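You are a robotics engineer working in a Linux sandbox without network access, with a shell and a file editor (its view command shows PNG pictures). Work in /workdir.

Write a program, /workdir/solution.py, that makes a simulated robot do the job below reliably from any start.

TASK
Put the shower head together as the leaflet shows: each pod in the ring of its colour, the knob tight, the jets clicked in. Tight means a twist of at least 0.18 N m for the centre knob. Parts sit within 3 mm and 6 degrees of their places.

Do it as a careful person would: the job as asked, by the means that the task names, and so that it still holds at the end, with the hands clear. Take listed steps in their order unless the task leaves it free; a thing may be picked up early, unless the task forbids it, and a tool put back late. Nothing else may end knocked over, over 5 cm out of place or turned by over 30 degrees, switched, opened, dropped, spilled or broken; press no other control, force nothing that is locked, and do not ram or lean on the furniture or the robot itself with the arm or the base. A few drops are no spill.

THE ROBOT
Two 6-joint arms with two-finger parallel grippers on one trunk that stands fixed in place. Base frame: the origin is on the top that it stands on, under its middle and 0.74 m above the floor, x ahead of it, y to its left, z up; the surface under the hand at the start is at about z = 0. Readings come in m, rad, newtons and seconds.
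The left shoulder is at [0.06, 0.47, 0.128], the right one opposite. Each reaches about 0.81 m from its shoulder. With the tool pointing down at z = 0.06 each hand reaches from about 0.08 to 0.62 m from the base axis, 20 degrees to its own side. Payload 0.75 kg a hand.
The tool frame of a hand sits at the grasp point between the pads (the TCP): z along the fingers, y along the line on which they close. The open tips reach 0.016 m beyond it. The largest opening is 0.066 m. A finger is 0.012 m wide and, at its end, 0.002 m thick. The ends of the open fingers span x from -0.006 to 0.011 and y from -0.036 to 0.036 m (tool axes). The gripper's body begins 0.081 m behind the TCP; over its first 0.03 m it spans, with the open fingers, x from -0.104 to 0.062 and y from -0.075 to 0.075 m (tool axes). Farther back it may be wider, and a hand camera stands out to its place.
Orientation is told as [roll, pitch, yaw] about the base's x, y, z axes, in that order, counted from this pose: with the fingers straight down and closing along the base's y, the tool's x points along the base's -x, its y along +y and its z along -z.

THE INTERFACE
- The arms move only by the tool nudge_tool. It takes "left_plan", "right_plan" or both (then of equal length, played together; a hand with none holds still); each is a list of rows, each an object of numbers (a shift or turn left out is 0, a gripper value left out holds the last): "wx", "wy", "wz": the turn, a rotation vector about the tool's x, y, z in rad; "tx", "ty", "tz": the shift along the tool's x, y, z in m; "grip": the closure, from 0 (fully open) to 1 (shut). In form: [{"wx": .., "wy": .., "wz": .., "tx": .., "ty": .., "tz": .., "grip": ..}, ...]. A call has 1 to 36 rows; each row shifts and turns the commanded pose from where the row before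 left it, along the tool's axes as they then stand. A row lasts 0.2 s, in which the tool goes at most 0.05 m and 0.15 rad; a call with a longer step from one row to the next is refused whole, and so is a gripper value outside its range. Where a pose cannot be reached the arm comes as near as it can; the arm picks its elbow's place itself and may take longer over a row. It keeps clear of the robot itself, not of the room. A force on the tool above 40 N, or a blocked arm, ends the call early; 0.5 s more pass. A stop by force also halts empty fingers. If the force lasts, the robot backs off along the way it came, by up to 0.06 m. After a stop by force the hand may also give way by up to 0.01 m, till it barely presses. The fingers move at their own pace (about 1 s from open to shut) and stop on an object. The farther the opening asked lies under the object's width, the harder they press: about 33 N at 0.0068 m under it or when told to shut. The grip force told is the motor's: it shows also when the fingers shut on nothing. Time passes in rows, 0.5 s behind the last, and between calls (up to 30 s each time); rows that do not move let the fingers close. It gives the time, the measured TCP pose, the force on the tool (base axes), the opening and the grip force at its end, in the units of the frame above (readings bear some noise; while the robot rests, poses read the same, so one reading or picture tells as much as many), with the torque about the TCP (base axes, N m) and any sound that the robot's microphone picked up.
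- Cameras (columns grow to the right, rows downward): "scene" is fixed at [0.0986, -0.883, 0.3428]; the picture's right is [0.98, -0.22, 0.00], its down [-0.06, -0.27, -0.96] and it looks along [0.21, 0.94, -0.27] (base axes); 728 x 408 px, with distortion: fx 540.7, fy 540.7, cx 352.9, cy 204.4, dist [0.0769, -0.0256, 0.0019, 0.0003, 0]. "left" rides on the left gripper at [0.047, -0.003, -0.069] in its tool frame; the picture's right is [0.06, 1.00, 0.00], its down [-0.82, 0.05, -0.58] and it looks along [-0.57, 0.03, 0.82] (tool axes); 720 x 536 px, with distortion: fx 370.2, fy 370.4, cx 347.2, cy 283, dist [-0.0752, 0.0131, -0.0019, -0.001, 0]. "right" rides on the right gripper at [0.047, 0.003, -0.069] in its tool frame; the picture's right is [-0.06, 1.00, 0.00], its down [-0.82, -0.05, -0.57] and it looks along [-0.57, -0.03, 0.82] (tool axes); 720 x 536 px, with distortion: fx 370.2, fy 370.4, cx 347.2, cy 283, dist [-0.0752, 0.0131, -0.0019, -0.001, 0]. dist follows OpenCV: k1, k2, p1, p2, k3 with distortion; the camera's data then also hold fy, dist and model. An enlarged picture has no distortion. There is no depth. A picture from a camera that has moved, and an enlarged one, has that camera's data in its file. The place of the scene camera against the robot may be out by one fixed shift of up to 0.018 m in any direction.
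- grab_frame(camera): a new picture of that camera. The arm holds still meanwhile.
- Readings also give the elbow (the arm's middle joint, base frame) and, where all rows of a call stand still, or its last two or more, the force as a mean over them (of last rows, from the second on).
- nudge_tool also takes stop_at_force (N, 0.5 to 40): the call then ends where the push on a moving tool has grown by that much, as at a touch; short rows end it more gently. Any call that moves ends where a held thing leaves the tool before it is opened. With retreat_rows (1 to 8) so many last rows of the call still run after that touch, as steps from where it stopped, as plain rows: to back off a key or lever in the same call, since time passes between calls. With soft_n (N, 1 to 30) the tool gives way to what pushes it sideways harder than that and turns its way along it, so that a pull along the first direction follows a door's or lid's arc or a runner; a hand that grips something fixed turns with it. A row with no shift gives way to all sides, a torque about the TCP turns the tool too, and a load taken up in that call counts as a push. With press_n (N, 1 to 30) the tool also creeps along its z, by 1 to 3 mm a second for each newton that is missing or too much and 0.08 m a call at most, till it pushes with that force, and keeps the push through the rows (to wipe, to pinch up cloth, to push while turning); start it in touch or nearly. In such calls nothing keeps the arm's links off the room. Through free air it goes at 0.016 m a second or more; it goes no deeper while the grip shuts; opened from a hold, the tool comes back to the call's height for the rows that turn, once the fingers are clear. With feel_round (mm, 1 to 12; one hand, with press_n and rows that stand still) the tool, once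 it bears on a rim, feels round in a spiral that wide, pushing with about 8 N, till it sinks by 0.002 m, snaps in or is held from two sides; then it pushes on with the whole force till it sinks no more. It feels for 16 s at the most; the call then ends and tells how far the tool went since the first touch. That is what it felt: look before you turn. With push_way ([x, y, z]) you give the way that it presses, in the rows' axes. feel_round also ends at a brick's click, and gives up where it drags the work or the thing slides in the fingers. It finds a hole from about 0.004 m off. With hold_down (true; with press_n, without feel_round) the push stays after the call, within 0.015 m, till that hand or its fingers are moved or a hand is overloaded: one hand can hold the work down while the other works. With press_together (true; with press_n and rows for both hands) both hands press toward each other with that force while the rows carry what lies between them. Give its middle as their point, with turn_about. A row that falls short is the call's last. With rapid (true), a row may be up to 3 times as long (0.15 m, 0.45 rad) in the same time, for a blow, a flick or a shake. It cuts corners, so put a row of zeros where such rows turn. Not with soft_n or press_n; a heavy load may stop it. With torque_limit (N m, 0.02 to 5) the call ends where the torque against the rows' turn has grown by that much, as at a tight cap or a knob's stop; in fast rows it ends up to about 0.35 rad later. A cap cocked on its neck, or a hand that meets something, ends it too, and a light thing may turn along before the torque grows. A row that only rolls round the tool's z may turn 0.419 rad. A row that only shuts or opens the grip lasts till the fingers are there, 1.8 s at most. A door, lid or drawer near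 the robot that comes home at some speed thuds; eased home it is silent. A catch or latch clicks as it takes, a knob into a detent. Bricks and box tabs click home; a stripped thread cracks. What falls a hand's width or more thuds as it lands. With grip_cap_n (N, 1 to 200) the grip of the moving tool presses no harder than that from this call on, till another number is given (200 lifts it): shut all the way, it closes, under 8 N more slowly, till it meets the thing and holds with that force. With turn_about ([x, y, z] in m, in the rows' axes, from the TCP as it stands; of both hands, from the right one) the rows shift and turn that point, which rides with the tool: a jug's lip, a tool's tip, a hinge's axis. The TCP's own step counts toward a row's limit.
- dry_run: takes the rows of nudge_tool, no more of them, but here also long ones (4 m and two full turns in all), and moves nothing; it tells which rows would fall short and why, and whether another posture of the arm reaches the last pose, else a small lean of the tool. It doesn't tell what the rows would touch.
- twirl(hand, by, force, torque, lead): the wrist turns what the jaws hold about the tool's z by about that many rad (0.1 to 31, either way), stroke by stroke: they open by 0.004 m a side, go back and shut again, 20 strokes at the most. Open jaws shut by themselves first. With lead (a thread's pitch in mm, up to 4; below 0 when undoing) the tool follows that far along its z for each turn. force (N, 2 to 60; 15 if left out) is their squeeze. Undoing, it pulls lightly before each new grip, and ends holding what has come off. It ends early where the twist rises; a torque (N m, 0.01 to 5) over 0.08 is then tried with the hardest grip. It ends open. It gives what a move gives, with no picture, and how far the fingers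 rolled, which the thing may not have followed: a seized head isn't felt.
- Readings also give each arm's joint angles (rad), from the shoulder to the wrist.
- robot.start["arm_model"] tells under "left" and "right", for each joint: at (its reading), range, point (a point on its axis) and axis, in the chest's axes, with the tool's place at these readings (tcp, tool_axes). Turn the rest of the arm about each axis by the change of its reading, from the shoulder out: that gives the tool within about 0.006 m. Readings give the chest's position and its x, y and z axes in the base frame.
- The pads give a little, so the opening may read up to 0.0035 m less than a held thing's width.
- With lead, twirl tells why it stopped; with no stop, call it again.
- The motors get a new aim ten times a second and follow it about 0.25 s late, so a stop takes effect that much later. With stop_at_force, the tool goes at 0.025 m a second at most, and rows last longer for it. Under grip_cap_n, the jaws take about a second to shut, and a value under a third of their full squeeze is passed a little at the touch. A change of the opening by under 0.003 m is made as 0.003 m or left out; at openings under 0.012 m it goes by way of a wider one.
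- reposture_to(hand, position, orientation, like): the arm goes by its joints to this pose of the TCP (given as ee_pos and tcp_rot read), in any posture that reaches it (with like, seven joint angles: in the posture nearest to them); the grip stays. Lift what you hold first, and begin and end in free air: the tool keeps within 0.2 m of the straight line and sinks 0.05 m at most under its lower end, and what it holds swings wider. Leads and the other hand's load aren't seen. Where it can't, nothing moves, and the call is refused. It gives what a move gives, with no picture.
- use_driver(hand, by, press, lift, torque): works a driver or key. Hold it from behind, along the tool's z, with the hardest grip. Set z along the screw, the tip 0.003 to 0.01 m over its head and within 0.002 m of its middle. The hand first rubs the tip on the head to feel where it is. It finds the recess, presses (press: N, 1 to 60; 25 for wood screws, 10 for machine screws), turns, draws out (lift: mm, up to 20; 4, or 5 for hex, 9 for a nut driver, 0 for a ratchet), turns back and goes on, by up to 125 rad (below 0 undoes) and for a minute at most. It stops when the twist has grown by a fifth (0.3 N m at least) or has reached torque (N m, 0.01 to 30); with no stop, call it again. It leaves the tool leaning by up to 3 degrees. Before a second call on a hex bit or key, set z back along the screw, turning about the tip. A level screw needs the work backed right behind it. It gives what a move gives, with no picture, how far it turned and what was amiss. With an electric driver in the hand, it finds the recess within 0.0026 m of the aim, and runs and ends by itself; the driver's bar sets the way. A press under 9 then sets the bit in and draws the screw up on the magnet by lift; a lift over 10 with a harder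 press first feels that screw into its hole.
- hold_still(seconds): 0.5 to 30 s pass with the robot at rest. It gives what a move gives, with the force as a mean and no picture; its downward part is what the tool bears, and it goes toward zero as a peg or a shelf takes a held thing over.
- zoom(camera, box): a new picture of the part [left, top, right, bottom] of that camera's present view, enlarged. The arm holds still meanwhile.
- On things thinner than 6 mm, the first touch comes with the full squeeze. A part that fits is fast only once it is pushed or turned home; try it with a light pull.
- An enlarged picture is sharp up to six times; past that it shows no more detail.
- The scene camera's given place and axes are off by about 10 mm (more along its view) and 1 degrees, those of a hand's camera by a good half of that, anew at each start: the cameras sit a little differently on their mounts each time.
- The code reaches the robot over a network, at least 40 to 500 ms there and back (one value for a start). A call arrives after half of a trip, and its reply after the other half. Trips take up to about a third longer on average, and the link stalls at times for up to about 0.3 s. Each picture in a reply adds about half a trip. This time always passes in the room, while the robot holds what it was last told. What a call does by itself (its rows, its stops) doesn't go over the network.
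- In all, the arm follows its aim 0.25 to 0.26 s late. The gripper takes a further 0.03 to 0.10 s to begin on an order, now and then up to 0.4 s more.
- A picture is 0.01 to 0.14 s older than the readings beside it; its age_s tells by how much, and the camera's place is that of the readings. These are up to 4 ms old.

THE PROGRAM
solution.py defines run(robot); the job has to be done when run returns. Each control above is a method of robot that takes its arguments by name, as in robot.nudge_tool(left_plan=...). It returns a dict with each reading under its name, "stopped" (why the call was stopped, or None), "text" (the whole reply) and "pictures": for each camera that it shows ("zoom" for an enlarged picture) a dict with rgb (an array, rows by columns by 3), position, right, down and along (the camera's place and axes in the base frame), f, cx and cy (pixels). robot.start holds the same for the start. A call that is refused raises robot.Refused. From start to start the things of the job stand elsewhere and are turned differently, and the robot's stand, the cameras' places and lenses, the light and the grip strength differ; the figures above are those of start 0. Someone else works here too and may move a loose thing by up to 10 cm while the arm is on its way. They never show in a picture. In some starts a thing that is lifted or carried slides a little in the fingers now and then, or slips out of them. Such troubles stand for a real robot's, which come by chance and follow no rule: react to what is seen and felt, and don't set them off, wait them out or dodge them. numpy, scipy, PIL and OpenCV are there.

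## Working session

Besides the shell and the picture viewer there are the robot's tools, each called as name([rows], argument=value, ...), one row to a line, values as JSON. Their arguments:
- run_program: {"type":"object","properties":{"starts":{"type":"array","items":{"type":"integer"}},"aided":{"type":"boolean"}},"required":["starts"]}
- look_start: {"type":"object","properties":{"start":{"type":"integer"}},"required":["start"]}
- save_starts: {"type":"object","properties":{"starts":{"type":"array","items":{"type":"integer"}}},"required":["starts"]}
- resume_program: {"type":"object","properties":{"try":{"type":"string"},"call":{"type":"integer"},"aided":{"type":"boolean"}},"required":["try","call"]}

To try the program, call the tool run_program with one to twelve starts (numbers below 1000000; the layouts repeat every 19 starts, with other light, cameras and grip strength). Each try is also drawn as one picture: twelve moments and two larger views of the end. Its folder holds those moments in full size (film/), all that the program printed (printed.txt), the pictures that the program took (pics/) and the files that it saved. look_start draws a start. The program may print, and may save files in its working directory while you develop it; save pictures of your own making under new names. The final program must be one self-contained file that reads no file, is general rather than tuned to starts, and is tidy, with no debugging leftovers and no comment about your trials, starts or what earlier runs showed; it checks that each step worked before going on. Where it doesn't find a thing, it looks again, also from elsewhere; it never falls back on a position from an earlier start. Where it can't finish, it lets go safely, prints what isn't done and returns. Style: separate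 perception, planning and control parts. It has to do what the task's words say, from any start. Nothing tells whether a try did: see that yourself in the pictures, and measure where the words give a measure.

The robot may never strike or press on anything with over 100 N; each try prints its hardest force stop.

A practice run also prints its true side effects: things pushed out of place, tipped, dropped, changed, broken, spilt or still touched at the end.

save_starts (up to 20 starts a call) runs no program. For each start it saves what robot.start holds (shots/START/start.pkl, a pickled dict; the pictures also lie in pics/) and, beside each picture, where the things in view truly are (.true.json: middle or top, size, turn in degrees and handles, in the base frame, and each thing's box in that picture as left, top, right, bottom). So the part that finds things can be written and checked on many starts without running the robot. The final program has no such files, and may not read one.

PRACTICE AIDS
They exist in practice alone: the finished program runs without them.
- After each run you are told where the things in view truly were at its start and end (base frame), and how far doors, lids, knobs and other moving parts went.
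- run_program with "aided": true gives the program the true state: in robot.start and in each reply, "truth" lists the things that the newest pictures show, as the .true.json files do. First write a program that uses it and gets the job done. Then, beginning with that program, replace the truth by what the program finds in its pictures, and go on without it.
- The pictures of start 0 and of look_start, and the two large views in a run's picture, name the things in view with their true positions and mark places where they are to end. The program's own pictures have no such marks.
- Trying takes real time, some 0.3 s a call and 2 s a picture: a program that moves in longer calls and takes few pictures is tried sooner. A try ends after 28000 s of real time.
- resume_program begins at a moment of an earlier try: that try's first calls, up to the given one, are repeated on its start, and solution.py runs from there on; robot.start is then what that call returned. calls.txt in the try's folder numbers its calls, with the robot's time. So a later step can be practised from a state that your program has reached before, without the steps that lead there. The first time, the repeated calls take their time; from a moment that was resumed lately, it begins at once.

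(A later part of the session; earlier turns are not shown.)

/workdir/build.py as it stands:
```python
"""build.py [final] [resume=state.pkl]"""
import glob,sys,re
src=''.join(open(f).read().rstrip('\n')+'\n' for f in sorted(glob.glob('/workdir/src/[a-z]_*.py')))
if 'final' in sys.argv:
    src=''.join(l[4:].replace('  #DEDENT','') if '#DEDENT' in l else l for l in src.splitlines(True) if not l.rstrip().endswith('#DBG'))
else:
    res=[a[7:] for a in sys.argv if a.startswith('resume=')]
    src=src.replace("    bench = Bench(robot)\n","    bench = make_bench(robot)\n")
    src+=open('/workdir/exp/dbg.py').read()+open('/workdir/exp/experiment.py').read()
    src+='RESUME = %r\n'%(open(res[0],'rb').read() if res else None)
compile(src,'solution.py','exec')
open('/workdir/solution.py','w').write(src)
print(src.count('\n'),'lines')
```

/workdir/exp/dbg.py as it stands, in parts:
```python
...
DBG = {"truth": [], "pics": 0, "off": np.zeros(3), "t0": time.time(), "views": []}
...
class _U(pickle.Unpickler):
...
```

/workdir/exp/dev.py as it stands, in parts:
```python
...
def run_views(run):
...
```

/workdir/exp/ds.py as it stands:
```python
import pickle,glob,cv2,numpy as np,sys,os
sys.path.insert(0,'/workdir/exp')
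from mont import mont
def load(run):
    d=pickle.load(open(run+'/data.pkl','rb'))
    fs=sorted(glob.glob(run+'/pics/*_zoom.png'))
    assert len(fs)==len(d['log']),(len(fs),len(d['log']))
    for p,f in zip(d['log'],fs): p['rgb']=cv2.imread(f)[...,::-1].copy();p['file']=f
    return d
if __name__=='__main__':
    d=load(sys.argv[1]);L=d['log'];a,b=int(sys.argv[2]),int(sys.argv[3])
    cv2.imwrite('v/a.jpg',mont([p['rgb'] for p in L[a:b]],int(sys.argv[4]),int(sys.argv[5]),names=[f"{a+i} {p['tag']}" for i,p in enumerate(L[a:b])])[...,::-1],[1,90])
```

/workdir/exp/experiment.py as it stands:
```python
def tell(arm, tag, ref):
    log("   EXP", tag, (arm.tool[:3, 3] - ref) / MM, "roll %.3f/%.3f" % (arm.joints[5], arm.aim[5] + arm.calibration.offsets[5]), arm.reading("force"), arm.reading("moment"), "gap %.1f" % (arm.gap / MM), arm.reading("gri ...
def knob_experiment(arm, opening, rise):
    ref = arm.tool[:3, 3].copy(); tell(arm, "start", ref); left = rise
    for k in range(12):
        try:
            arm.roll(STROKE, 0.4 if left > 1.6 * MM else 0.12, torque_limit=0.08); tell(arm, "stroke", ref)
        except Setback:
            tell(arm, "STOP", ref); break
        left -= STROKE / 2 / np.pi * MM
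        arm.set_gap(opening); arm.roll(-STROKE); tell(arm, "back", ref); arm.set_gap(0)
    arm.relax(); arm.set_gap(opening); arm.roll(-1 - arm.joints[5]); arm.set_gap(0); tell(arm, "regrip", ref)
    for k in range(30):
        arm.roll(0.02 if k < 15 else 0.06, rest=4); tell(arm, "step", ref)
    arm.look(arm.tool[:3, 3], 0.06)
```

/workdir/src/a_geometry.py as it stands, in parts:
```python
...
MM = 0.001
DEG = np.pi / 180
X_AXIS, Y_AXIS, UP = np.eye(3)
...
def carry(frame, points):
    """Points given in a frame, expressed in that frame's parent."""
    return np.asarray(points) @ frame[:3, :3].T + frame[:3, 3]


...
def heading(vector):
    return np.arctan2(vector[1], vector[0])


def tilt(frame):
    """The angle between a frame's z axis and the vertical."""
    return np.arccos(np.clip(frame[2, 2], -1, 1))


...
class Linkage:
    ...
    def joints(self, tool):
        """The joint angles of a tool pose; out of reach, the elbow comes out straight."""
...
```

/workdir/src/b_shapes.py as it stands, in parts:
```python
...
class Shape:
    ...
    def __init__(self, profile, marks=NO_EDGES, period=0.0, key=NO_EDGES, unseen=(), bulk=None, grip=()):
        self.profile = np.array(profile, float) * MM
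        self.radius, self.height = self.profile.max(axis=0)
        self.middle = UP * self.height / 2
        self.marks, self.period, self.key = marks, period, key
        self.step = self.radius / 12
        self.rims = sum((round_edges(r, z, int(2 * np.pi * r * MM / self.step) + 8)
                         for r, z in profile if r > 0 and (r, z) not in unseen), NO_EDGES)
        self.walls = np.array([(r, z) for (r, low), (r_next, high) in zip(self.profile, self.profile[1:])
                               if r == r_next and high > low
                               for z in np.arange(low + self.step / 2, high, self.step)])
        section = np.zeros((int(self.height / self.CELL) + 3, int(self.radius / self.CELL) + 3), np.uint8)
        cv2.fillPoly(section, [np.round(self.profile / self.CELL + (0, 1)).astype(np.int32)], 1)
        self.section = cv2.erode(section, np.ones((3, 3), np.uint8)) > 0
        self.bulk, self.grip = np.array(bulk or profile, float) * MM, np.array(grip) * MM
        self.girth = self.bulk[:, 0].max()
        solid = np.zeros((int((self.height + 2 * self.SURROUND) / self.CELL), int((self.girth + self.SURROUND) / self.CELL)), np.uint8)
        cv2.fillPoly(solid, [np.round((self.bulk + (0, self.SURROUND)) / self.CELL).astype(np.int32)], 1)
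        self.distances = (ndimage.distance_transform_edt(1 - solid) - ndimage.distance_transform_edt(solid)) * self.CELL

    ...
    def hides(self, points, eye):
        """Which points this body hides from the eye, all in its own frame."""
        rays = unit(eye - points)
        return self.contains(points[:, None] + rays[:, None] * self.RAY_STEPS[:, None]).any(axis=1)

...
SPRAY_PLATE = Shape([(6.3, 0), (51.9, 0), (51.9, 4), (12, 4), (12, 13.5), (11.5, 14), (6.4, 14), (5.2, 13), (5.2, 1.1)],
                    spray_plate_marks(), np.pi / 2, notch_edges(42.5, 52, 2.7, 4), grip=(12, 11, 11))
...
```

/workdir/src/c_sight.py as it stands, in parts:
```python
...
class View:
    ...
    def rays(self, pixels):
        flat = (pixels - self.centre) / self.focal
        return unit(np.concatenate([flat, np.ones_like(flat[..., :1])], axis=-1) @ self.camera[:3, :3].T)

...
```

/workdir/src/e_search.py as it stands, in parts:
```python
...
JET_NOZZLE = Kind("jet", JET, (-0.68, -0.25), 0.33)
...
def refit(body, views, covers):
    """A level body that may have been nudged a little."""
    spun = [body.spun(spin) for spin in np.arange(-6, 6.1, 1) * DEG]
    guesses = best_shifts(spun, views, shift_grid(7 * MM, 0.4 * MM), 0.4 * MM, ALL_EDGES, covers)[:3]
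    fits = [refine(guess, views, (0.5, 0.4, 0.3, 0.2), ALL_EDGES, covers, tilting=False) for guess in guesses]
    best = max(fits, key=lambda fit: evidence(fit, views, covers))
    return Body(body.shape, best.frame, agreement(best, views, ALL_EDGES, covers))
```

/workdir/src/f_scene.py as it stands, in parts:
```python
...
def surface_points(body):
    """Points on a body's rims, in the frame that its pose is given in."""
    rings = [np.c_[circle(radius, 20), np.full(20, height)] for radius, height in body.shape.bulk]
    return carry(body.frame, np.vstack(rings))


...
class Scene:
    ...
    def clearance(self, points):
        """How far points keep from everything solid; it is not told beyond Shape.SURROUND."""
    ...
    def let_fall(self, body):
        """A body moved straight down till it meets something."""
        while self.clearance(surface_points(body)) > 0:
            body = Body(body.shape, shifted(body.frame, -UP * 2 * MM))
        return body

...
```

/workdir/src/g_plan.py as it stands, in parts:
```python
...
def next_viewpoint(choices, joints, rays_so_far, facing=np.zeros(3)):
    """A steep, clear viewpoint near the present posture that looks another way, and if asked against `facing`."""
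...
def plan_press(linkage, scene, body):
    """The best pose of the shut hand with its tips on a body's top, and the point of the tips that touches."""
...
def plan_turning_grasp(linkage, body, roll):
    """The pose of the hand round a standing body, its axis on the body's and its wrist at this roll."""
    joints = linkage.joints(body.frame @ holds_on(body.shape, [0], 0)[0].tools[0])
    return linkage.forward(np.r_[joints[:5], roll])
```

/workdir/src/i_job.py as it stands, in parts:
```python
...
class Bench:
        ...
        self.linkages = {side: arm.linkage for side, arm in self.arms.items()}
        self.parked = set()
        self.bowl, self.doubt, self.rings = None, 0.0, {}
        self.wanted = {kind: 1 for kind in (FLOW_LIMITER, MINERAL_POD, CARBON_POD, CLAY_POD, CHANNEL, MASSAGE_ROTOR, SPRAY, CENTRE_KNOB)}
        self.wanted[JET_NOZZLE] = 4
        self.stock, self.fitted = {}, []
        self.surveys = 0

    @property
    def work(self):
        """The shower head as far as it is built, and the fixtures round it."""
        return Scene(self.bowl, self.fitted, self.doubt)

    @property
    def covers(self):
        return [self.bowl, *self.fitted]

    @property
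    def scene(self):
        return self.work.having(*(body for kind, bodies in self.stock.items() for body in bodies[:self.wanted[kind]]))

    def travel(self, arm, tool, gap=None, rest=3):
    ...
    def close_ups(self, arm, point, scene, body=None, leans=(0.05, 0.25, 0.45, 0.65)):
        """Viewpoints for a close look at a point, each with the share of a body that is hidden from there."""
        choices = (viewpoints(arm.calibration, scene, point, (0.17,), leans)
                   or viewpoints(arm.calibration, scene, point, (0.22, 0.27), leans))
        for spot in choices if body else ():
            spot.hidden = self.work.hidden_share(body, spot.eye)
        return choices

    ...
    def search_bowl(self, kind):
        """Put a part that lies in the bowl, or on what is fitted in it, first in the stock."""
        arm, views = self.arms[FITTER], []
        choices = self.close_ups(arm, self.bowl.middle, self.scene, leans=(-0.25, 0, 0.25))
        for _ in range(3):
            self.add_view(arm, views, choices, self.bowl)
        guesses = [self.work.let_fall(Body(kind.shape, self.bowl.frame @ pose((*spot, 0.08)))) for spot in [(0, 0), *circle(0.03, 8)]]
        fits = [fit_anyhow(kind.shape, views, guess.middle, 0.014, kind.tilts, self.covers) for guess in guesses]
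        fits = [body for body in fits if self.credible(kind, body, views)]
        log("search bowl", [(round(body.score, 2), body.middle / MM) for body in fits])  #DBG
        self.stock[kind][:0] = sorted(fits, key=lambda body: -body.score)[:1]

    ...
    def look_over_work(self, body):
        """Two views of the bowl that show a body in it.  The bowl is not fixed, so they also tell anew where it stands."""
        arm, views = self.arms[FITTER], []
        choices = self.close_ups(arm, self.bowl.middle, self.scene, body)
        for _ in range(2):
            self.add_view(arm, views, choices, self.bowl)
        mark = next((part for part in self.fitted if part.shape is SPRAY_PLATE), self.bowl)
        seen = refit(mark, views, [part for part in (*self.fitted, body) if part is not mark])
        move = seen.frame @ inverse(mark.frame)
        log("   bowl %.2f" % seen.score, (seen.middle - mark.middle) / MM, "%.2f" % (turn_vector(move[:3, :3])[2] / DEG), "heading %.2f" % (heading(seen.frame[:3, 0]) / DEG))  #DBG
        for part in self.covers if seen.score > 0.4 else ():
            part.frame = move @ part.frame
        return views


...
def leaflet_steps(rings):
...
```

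```bash
cd /workdir && cat > exp/t23.py <<'E'
exec(open('/workdir/exp/dev.py').read())
g=run_views('runs/016_start4')
DBG['robot']=None
b=_U(open('runs/016_start4/state110.pkl','rb')).load()
for a in b.arms.values(): a.sounds=[]
mark=[x for x in b.fitted if x.shape is SPRAY_PLATE][0]
cov=[x for x in b.fitted if x is not mark]
for ks in ((25,26),(27,28),(38,39)):
    V=[g(k) for k in ks]
    t=time.time();s=refit(mark,V,cov);print(ks,s.score,s.middle/MM,heading(s.frame[:3,0])/DEG,time.time()-t)
a=b.arms['right']
for st in leaflet_steps(b.rings)[7:]:
    seat=st.seat(b.bowl).body
    t=time.time();ch=b.close_ups(a,b.bowl.middle,b.scene,seat);rays=[]
    for _ in range(2):
        s=next_viewpoint(ch,a.joints,rays);rays.append(s.ray);print(st.kind.name,len(ch),s.eye/MM,s.hidden,min(c.hidden for c in ch),time.time()-t)
    print(np.arccos(rays[0]@rays[1])/DEG, b.work.clearance(surface_points(seat))/MM, b.work.let_fall(seat).middle/MM-seat.middle/MM)
    if st.kind is JET_NOZZLE:
        t=time.time();T,tip=plan_press(a.linkage,b.work,seat);print(a.linkage.joints(T),tip/MM,time.time()-t)
    else:
        T=plan_turning_grasp(a.linkage,seat,-2.6);print(T[:3,3]/MM,seat.middle/MM,a.linkage.joints(T),tilt(T)/DEG)
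print(len(b.close_ups(a,b.bowl.middle,b.scene,leans=(-0.25,0,0.25))))
E
python exp/t23.py
```

```text
(25, 26) 0.7666183 [416.71 -69.58  56.5 ] -1.4524634795435378 0.8440980911254883
(27, 28) 0.8102035 [416.27 -70.13  56.48] 0.5679587700700393 0.8351247310638428
(38, 39) 0.76238763 [417.19 -69.48  56.39] -0.7972174396654887 0.8455634117126465
centre knob 24 [ 478.06 -163.12  171.09] 0.8 0.78 0.07423663139343262
centre knob 24 [ 366.95 -169.4   171.09] 0.78 0.78 0.07483983039855957
38.21263570253244 -3.1 [0. 0. 0.]
[417.24 -70.04  84.08] [417.19 -70.04  72.08] [ 0.84  0.9   0.79  0.    1.46 -2.6 ] 179.7471727191827
jet 24 [ 478.06 -163.12  171.09] 0.575 0.56875 0.09268999099731445
jet 24 [308.11 -47.35 171.09] 0.575 0.56875 0.09326982498168945
74.43068220974212 -1.0 [0. 0. 0.]
Traceback (most recent call last):
  File "/workdir/exp/t23.py", line 19, in <module>
    t=time.time();T,tip=plan_press(a.linkage,b.work,seat);print(a.linkage.joints(T),tip/MM,time.time()-t)
                        ~~~~~~~~~~^^^^^^^^^^^^^^^^^^^^^^^
  File "/workdir/src/g_plan.py", line 302, in plan_press
    raise Setback("no room to press on it")
Setback: no room to press on it
```

```bash
cd /workdir && sed -i 's/^for st in leaflet_steps(b.rings)\[7:\]:/full=b.fitted\nfor st in leaflet_steps(b.rings):\n    b.fitted=[s.seat(b.bowl).body for s in leaflet_steps(b.rings)[:leaflet_steps(b.rings).index(st)]]/; s/^    else:/    elif st.kind is CENTRE_KNOB:/' exp/t23.py && python exp/t23.py
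```

```text
(25, 26) 0.7666183 [416.71 -69.58  56.5 ] -1.4524634795435378 0.8351280689239502
(27, 28) 0.8102035 [416.27 -70.13  56.48] 0.5679587700700393 0.8290402889251709
(38, 39) 0.76238763 [417.19 -69.48  56.39] -0.7972174396654887 0.8318774700164795
flow limiter 60 [ 478.06 -163.12  171.09] 0.0 0.0 0.0472257137298584
flow limiter 60 [466.89 -53.62 204.29] 0.0 0.0 0.04822707176208496
39.526581107449175 -0.2 [0. 0. 0.]
white pod 60 [ 462.85 -139.91  190.64] 0.0 0.0 0.05983090400695801
white pod 60 [ 366.95 -169.4   171.09] 0.0 0.0 0.06077003479003906
34.99359803253525 -0.2 [0. 0. 0.]
black pod 60 [ 479.37 -125.68  190.64] 0.0 0.0 0.06946921348571777
black pod 60 [ 361.42 -132.35  190.64] 0.0 0.0 0.07037210464477539
40.666725869561496 -0.2 [0. 0. 0.]
brown pod 60 [ 462.85 -139.91  190.64] 0.0 0.0 0.07624959945678711
brown pod 60 [ 361.42 -132.35  190.64] 0.0 0.0 0.0771489143371582
34.813534833324645 -0.1 [0. 0. 0.]
channel plate 60 [ 456.19 -104.98  204.29] 0.2 0.2 0.11109042167663574
channel plate 60 [365.7  -59.34 204.29] 0.2 0.2 0.11195588111877441
34.68421164724121 -0.2 [0. 0. 0.]
rotor 60 [ 445.81 -113.91  204.29] 0.1375 0.1375 0.08092689514160156
rotor 60 [ 366.95 -169.4   171.09] 0.1875 0.1375 0.0818033218383789
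34.90998043597279 -0.2 [0. 0. 0.]
spray plate 60 [ 479.37 -125.68  190.64] 0.7722222222222223 0.7611111111111111 0.14348793029785156
spray plate 60 [ 394.37 -178.99  171.09] 0.7722222222222223 0.7611111111111111 0.14436101913452148
34.99359803253524 0.1 [ 0.  0. -2.]
centre knob 60 [ 478.06 -163.12  171.09] 0.78 0.76 0.11025023460388184
centre knob 60 [469.44 -67.07 204.29] 0.78 0.76 0.11125302314758301
34.90998043597279 -3.1 [0. 0. 0.]
[417.24 -70.04  84.08] [417.19 -70.04  72.08] [ 0.84  0.9   0.79  0.    1.46 -2.6 ] 179.7471727191827
jet 24 [ 478.06 -163.12  171.09] 0.375 0.375 0.0855412483215332
jet 24 [308.11 -47.35 171.09] 0.375 0.375 0.08615326881408691
74.43068220974212 -1.0 [0. 0. 0.]
[ 0.84  0.91  0.78 -0.01  1.28  0.07] [ 6.5  0.  16. ] 0.18439292907714844
jet 24 [ 394.37 -178.99  171.09] 0.375 0.375 0.09017062187194824
jet 24 [ 311.36 -104.86  171.09] 0.375 0.375 0.09072184562683105
38.21263570253243 -1.0 [0. 0. 0.]
[0.9  0.93 0.75 0.   1.47 0.13] [ 3.  0. 16.] 0.24088668823242188
jet 24 [ 478.06 -163.12  171.09] 0.375 0.375 0.09480524063110352
jet 24 [ 366.95 -169.4   171.09] 0.375 0.375 0.0954122543334961
38.21263570253244 -1.1 [0. 0. 0.]
[0.84 0.77 1.02 0.   1.35 0.07] [ 3.  0. 16.] 0.30238938331604004
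jet 24 [ 478.06 -163.12  171.09] 0.375 0.375 0.10409355163574219
jet 24 [ 366.95 -169.4   171.09] 0.375 0.375 0.10467171669006348
38.21263570253244 -1.1 [0. 0. 0.]
[0.78 0.91 0.79 0.   1.45 0.  ] [ 3.  0. 16.] 0.2847747802734375
0
```

```bash
cd /workdir && cat > exp/t24.py <<'E'
exec(open('/workdir/exp/dev.py').read())
DBG['robot']=None
b=_U(open('runs/016_start4/state110.pkl','rb')).load()
S=leaflet_steps(b.rings);bodies=[s.seat(b.bowl).body for s in S]
eye=np.array([.478,-.163,.171])
for k in (6,7):
  pts=surface_points(bodies[k])
  for c in [b.bowl]+bodies[:k]: print(k,c.shape.radius,c.hides(pts,eye).reshape(-1,20).mean(1))
E
python exp/t24.py
```

```text
6 0.052000000000000005 [0.3  0.   0.   0.1  0.05 0.05 0.15 0.2  0.45]
6 0.007 [0. 0. 0. 0. 0. 0. 0. 0. 0.]
6 0.011 [0. 0. 0. 0. 0. 0. 0. 0. 0.]
6 0.011 [0. 0. 0. 0. 0. 0. 0. 0. 0.]
6 0.011 [0. 0. 0. 0. 0. 0. 0. 0. 0.]
6 0.0471 [0. 0. 0. 0. 0. 0. 0. 0. 0.]
6 0.014 [1.   0.1  0.15 1.   1.   1.   0.95 1.   1.  ]
7 0.052000000000000005 [1.   0.05 0.   0.   0.  ]
7 0.007 [0. 0. 0. 0. 0.]
7 0.011 [0. 0. 0. 0. 0.]
7 0.011 [0. 0. 0. 0. 0.]
7 0.011 [0. 0. 0. 0. 0.]
7 0.0471 [0. 0. 0. 0. 0.]
7 0.014 [1.   0.45 0.45 1.   1.  ]
7 0.0519 [0. 0. 0. 0. 0.]
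```

```bash
cd /workdir && python - <<'E'
def sub(f,a,b,n=1):
    s=open(f).read(); assert s.count(a)>=1,(f,a); open(f,'w').write(s.replace(a,b,n))
sub('src/b_shapes.py',"(int(self.height / self.CELL) + 3, int(self.radius / self.CELL) + 3)","(round(self.height / self.CELL) + 3, round(self.radius / self.CELL) + 3)")
f='src/i_job.py'
sub(f,"self.close_ups(arm, self.bowl.middle, self.scene, leans","self.close_ups(arm, self.hub, self.scene, leans")
sub(f,"self.close_ups(arm, self.bowl.middle, self.scene, body)","self.close_ups(arm, self.hub, self.scene, body)")
sub(f,'''    @property
    def covers(self):''','''    @property
    def hub(self):
        return carry(self.bowl.frame, UP * 48 * MM)

    @property
    def covers(self):''')
E
sed -i 's/b.bowl.middle,b.scene/b.hub,b.scene/' exp/t23.py; python exp/t23.py | cut -c1-110; cat exp/t5.py
```

```text
(25, 26) 0.7562729 [416.71 -69.57  56.49] -1.4423580669923963 0.8549323081970215
(27, 28) 0.79547477 [416.27 -70.13  56.48] 0.5668343201377528 0.8411755561828613
(38, 39) 0.7499397 [417.19 -69.48  56.39] -0.7971855606045233 0.8310818672180176
flow limiter 58 [ 478.12 -163.13  187.09] 0.0 0.0 0.043601274490356445
flow limiter 58 [469.51 -67.08 220.29] 0.0 0.0 0.04449462890625
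34.909980435972834 -0.2 [0. 0. 0.]
white pod 58 [ 478.12 -163.13  187.09] 0.0 0.0 0.05350208282470703
white pod 58 [469.51 -67.08 220.29] 0.0 0.0 0.05429887771606445
34.909980435972834 -0.2 [0. 0. 0.]
black pod 58 [ 479.44 -125.69  206.64] 0.0 0.0 0.06055474281311035
black pod 58 [ 361.48 -132.34  206.64] 0.0 0.0 0.06139564514160156
40.6667258695615 -0.2 [0. 0. 0.]
brown pod 58 [ 462.91 -139.92  206.64] 0.0 0.0 0.07196211814880371
brown pod 58 [ 361.48 -132.34  206.64] 0.0 0.0 0.0728912353515625
34.813534833324645 -0.1 [0. 0. 0.]
channel plate 58 [ 456.26 -104.98  220.29] 0.2 0.2 0.10855293273925781
channel plate 58 [365.77 -59.34 220.29] 0.2 0.2 0.1093447208404541
34.68421164724121 -0.2 [0. 0. 0.]
rotor 58 [ 445.88 -113.92  220.29] 0.1375 0.1375 0.07115435600280762
rotor 58 [ 459.24 -197.88  162.42] 0.2125 0.1375 0.07207512855529785
35.21339761184659 -0.2 [0. 0. 0.]
spray plate 58 [463.97 -93.67 220.29] 0.1111111111111111 0.1111111111111111 0.13607478141784668
spray plate 58 [ 423.4  -181.15  187.09] 0.1388888888888889 0.1111111111111111 0.13700199127197266
34.909980435972805 0.1 [ 0.  0. -2.]
centre knob 58 [ 478.12 -163.13  187.09] 0.2 0.2 0.10556864738464355
centre knob 58 [469.51 -67.08 220.29] 0.2 0.2 0.10644698143005371
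34.909980435972834 -3.1 [0. 0. 0.]
[417.24 -70.04  84.08] [417.19 -70.04  72.08] [ 0.84  0.9   0.79  0.    1.46 -2.6 ] 179.7471727191827
jet 45 [ 478.12 -163.13  187.09] 0.375 0.375 0.1221163272857666
jet 45 [469.51 -67.08 220.29] 0.375 0.375 0.12284612655639648
34.909980435972834 -1.0 [0. 0. 0.]
[ 0.84  0.91  0.78 -0.01  1.28  0.07] [ 6.5  0.  16. ] 0.1911182403564453
jet 45 [ 456.26 -104.98  220.29] 0.375 0.375 0.13536429405212402
jet 45 [ 394.43 -178.99  187.09] 0.375 0.375 0.1360468864440918
34.909980435972805 -1.0 [0. 0. 0.]
[0.9  0.93 0.75 0.   1.47 0.13] [ 3.  0. 16.] 0.24957728385925293
jet 45 [ 478.12 -163.13  187.09] 0.375 0.375 0.14506840705871582
jet 45 [469.51 -67.08 220.29] 0.375 0.375 0.14576935768127441
34.909980435972834 -1.1 [0. 0. 0.]
[0.84 0.77 1.02 0.   1.35 0.07] [ 3.  0. 16.] 0.29023075103759766
jet 45 [ 478.12 -163.13  187.09] 0.375 0.375 0.15393495559692383
jet 45 [469.51 -67.08 220.29] 0.375 0.375 0.1548764705657959
34.909980435972834 -1.1 [0. 0. 0.]
[0.78 0.91 0.79 0.   1.45 0.  ] [ 3.  0. 16.] 0.28227710723876953
31
from dev import *
from rz import *
SH={'clay bead pod':POD,'mineral bead pod':POD,'carbon bead pod':POD,'flow limiter':LIMITER,'jet nozzle':JET,'centre knob':KNOB,'massage rotor':ROTOR}
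R={}
for r in RUNS:
    d,C=calibrated(r);line=''
    for tag,Sh in SH.items():
        V=views(d,C,tag)
        for k in range(0,len(V),2):
            vv=V[k:k+2];t=truth(vv[0].p,tag,vv[0].p['aim']);t2=truth(vv[1].p,tag,vv[0].p['aim'])
            if t is None or t2 is None or t['centre']!=t2['centre'] or apart(t['centre'],vv[0].p['aim'])>0.005: print('  moved',r,tag);continue
            t0=time.time();b=fit_anyhow(Sh,vv,np.array(t['centre'])+d['off'],0.015,(0,30,60,90,120,150,180) if Sh is not ROTOR else (0,20))
            e=(b.middle-t['centre']-d['off'])*1000
            line+=' %s%s %.2f %d/%d'%('!!' if abs(tilt(b.frame)/DEG-t['tilt'])>5 else '',tag[:4],b.score,tilt(b.frame)/DEG,t['tilt'])+' z%.1f;'%e[2]
            R[r,tag,k]=b.frame
    print(r[9:],line,'%.1fs'%(time.time()-t0))
pickle.dump(R,open('exp/fits.pkl','wb'))
```

```bash
cd /workdir && sed "s/^SH=.*/SH={'massage rotor':ROTOR}/; /^pickle.dump/d" exp/t5.py > exp/t25.py && python exp/t25.py && python build.py
```

```text
start14  mass 0.84 0/0 z-0.3; 0.5s
start0  mass 0.88 0/0 z-1.9; 0.4s
start1  mass 0.84 0/0 z-0.8; 0.4s
start2  mass 0.79 0/0 z-1.8; 0.4s
start3  mass 0.75 0/0 z-0.3; 0.5s
start5  mass 0.84 0/0 z-1.2; 0.4s
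start9  mass 0.88 0/0 z-0.5; 0.4s
start11  mass 0.84 0/0 z-0.1; 0.4s
start13  mass 0.84 0/0 z-2.0; 0.4s
start15  mass 0.90 0/0 z0.1; 0.4s
start16  mass 0.80 0/0 z0.9; 0.4s
2198 lines
```

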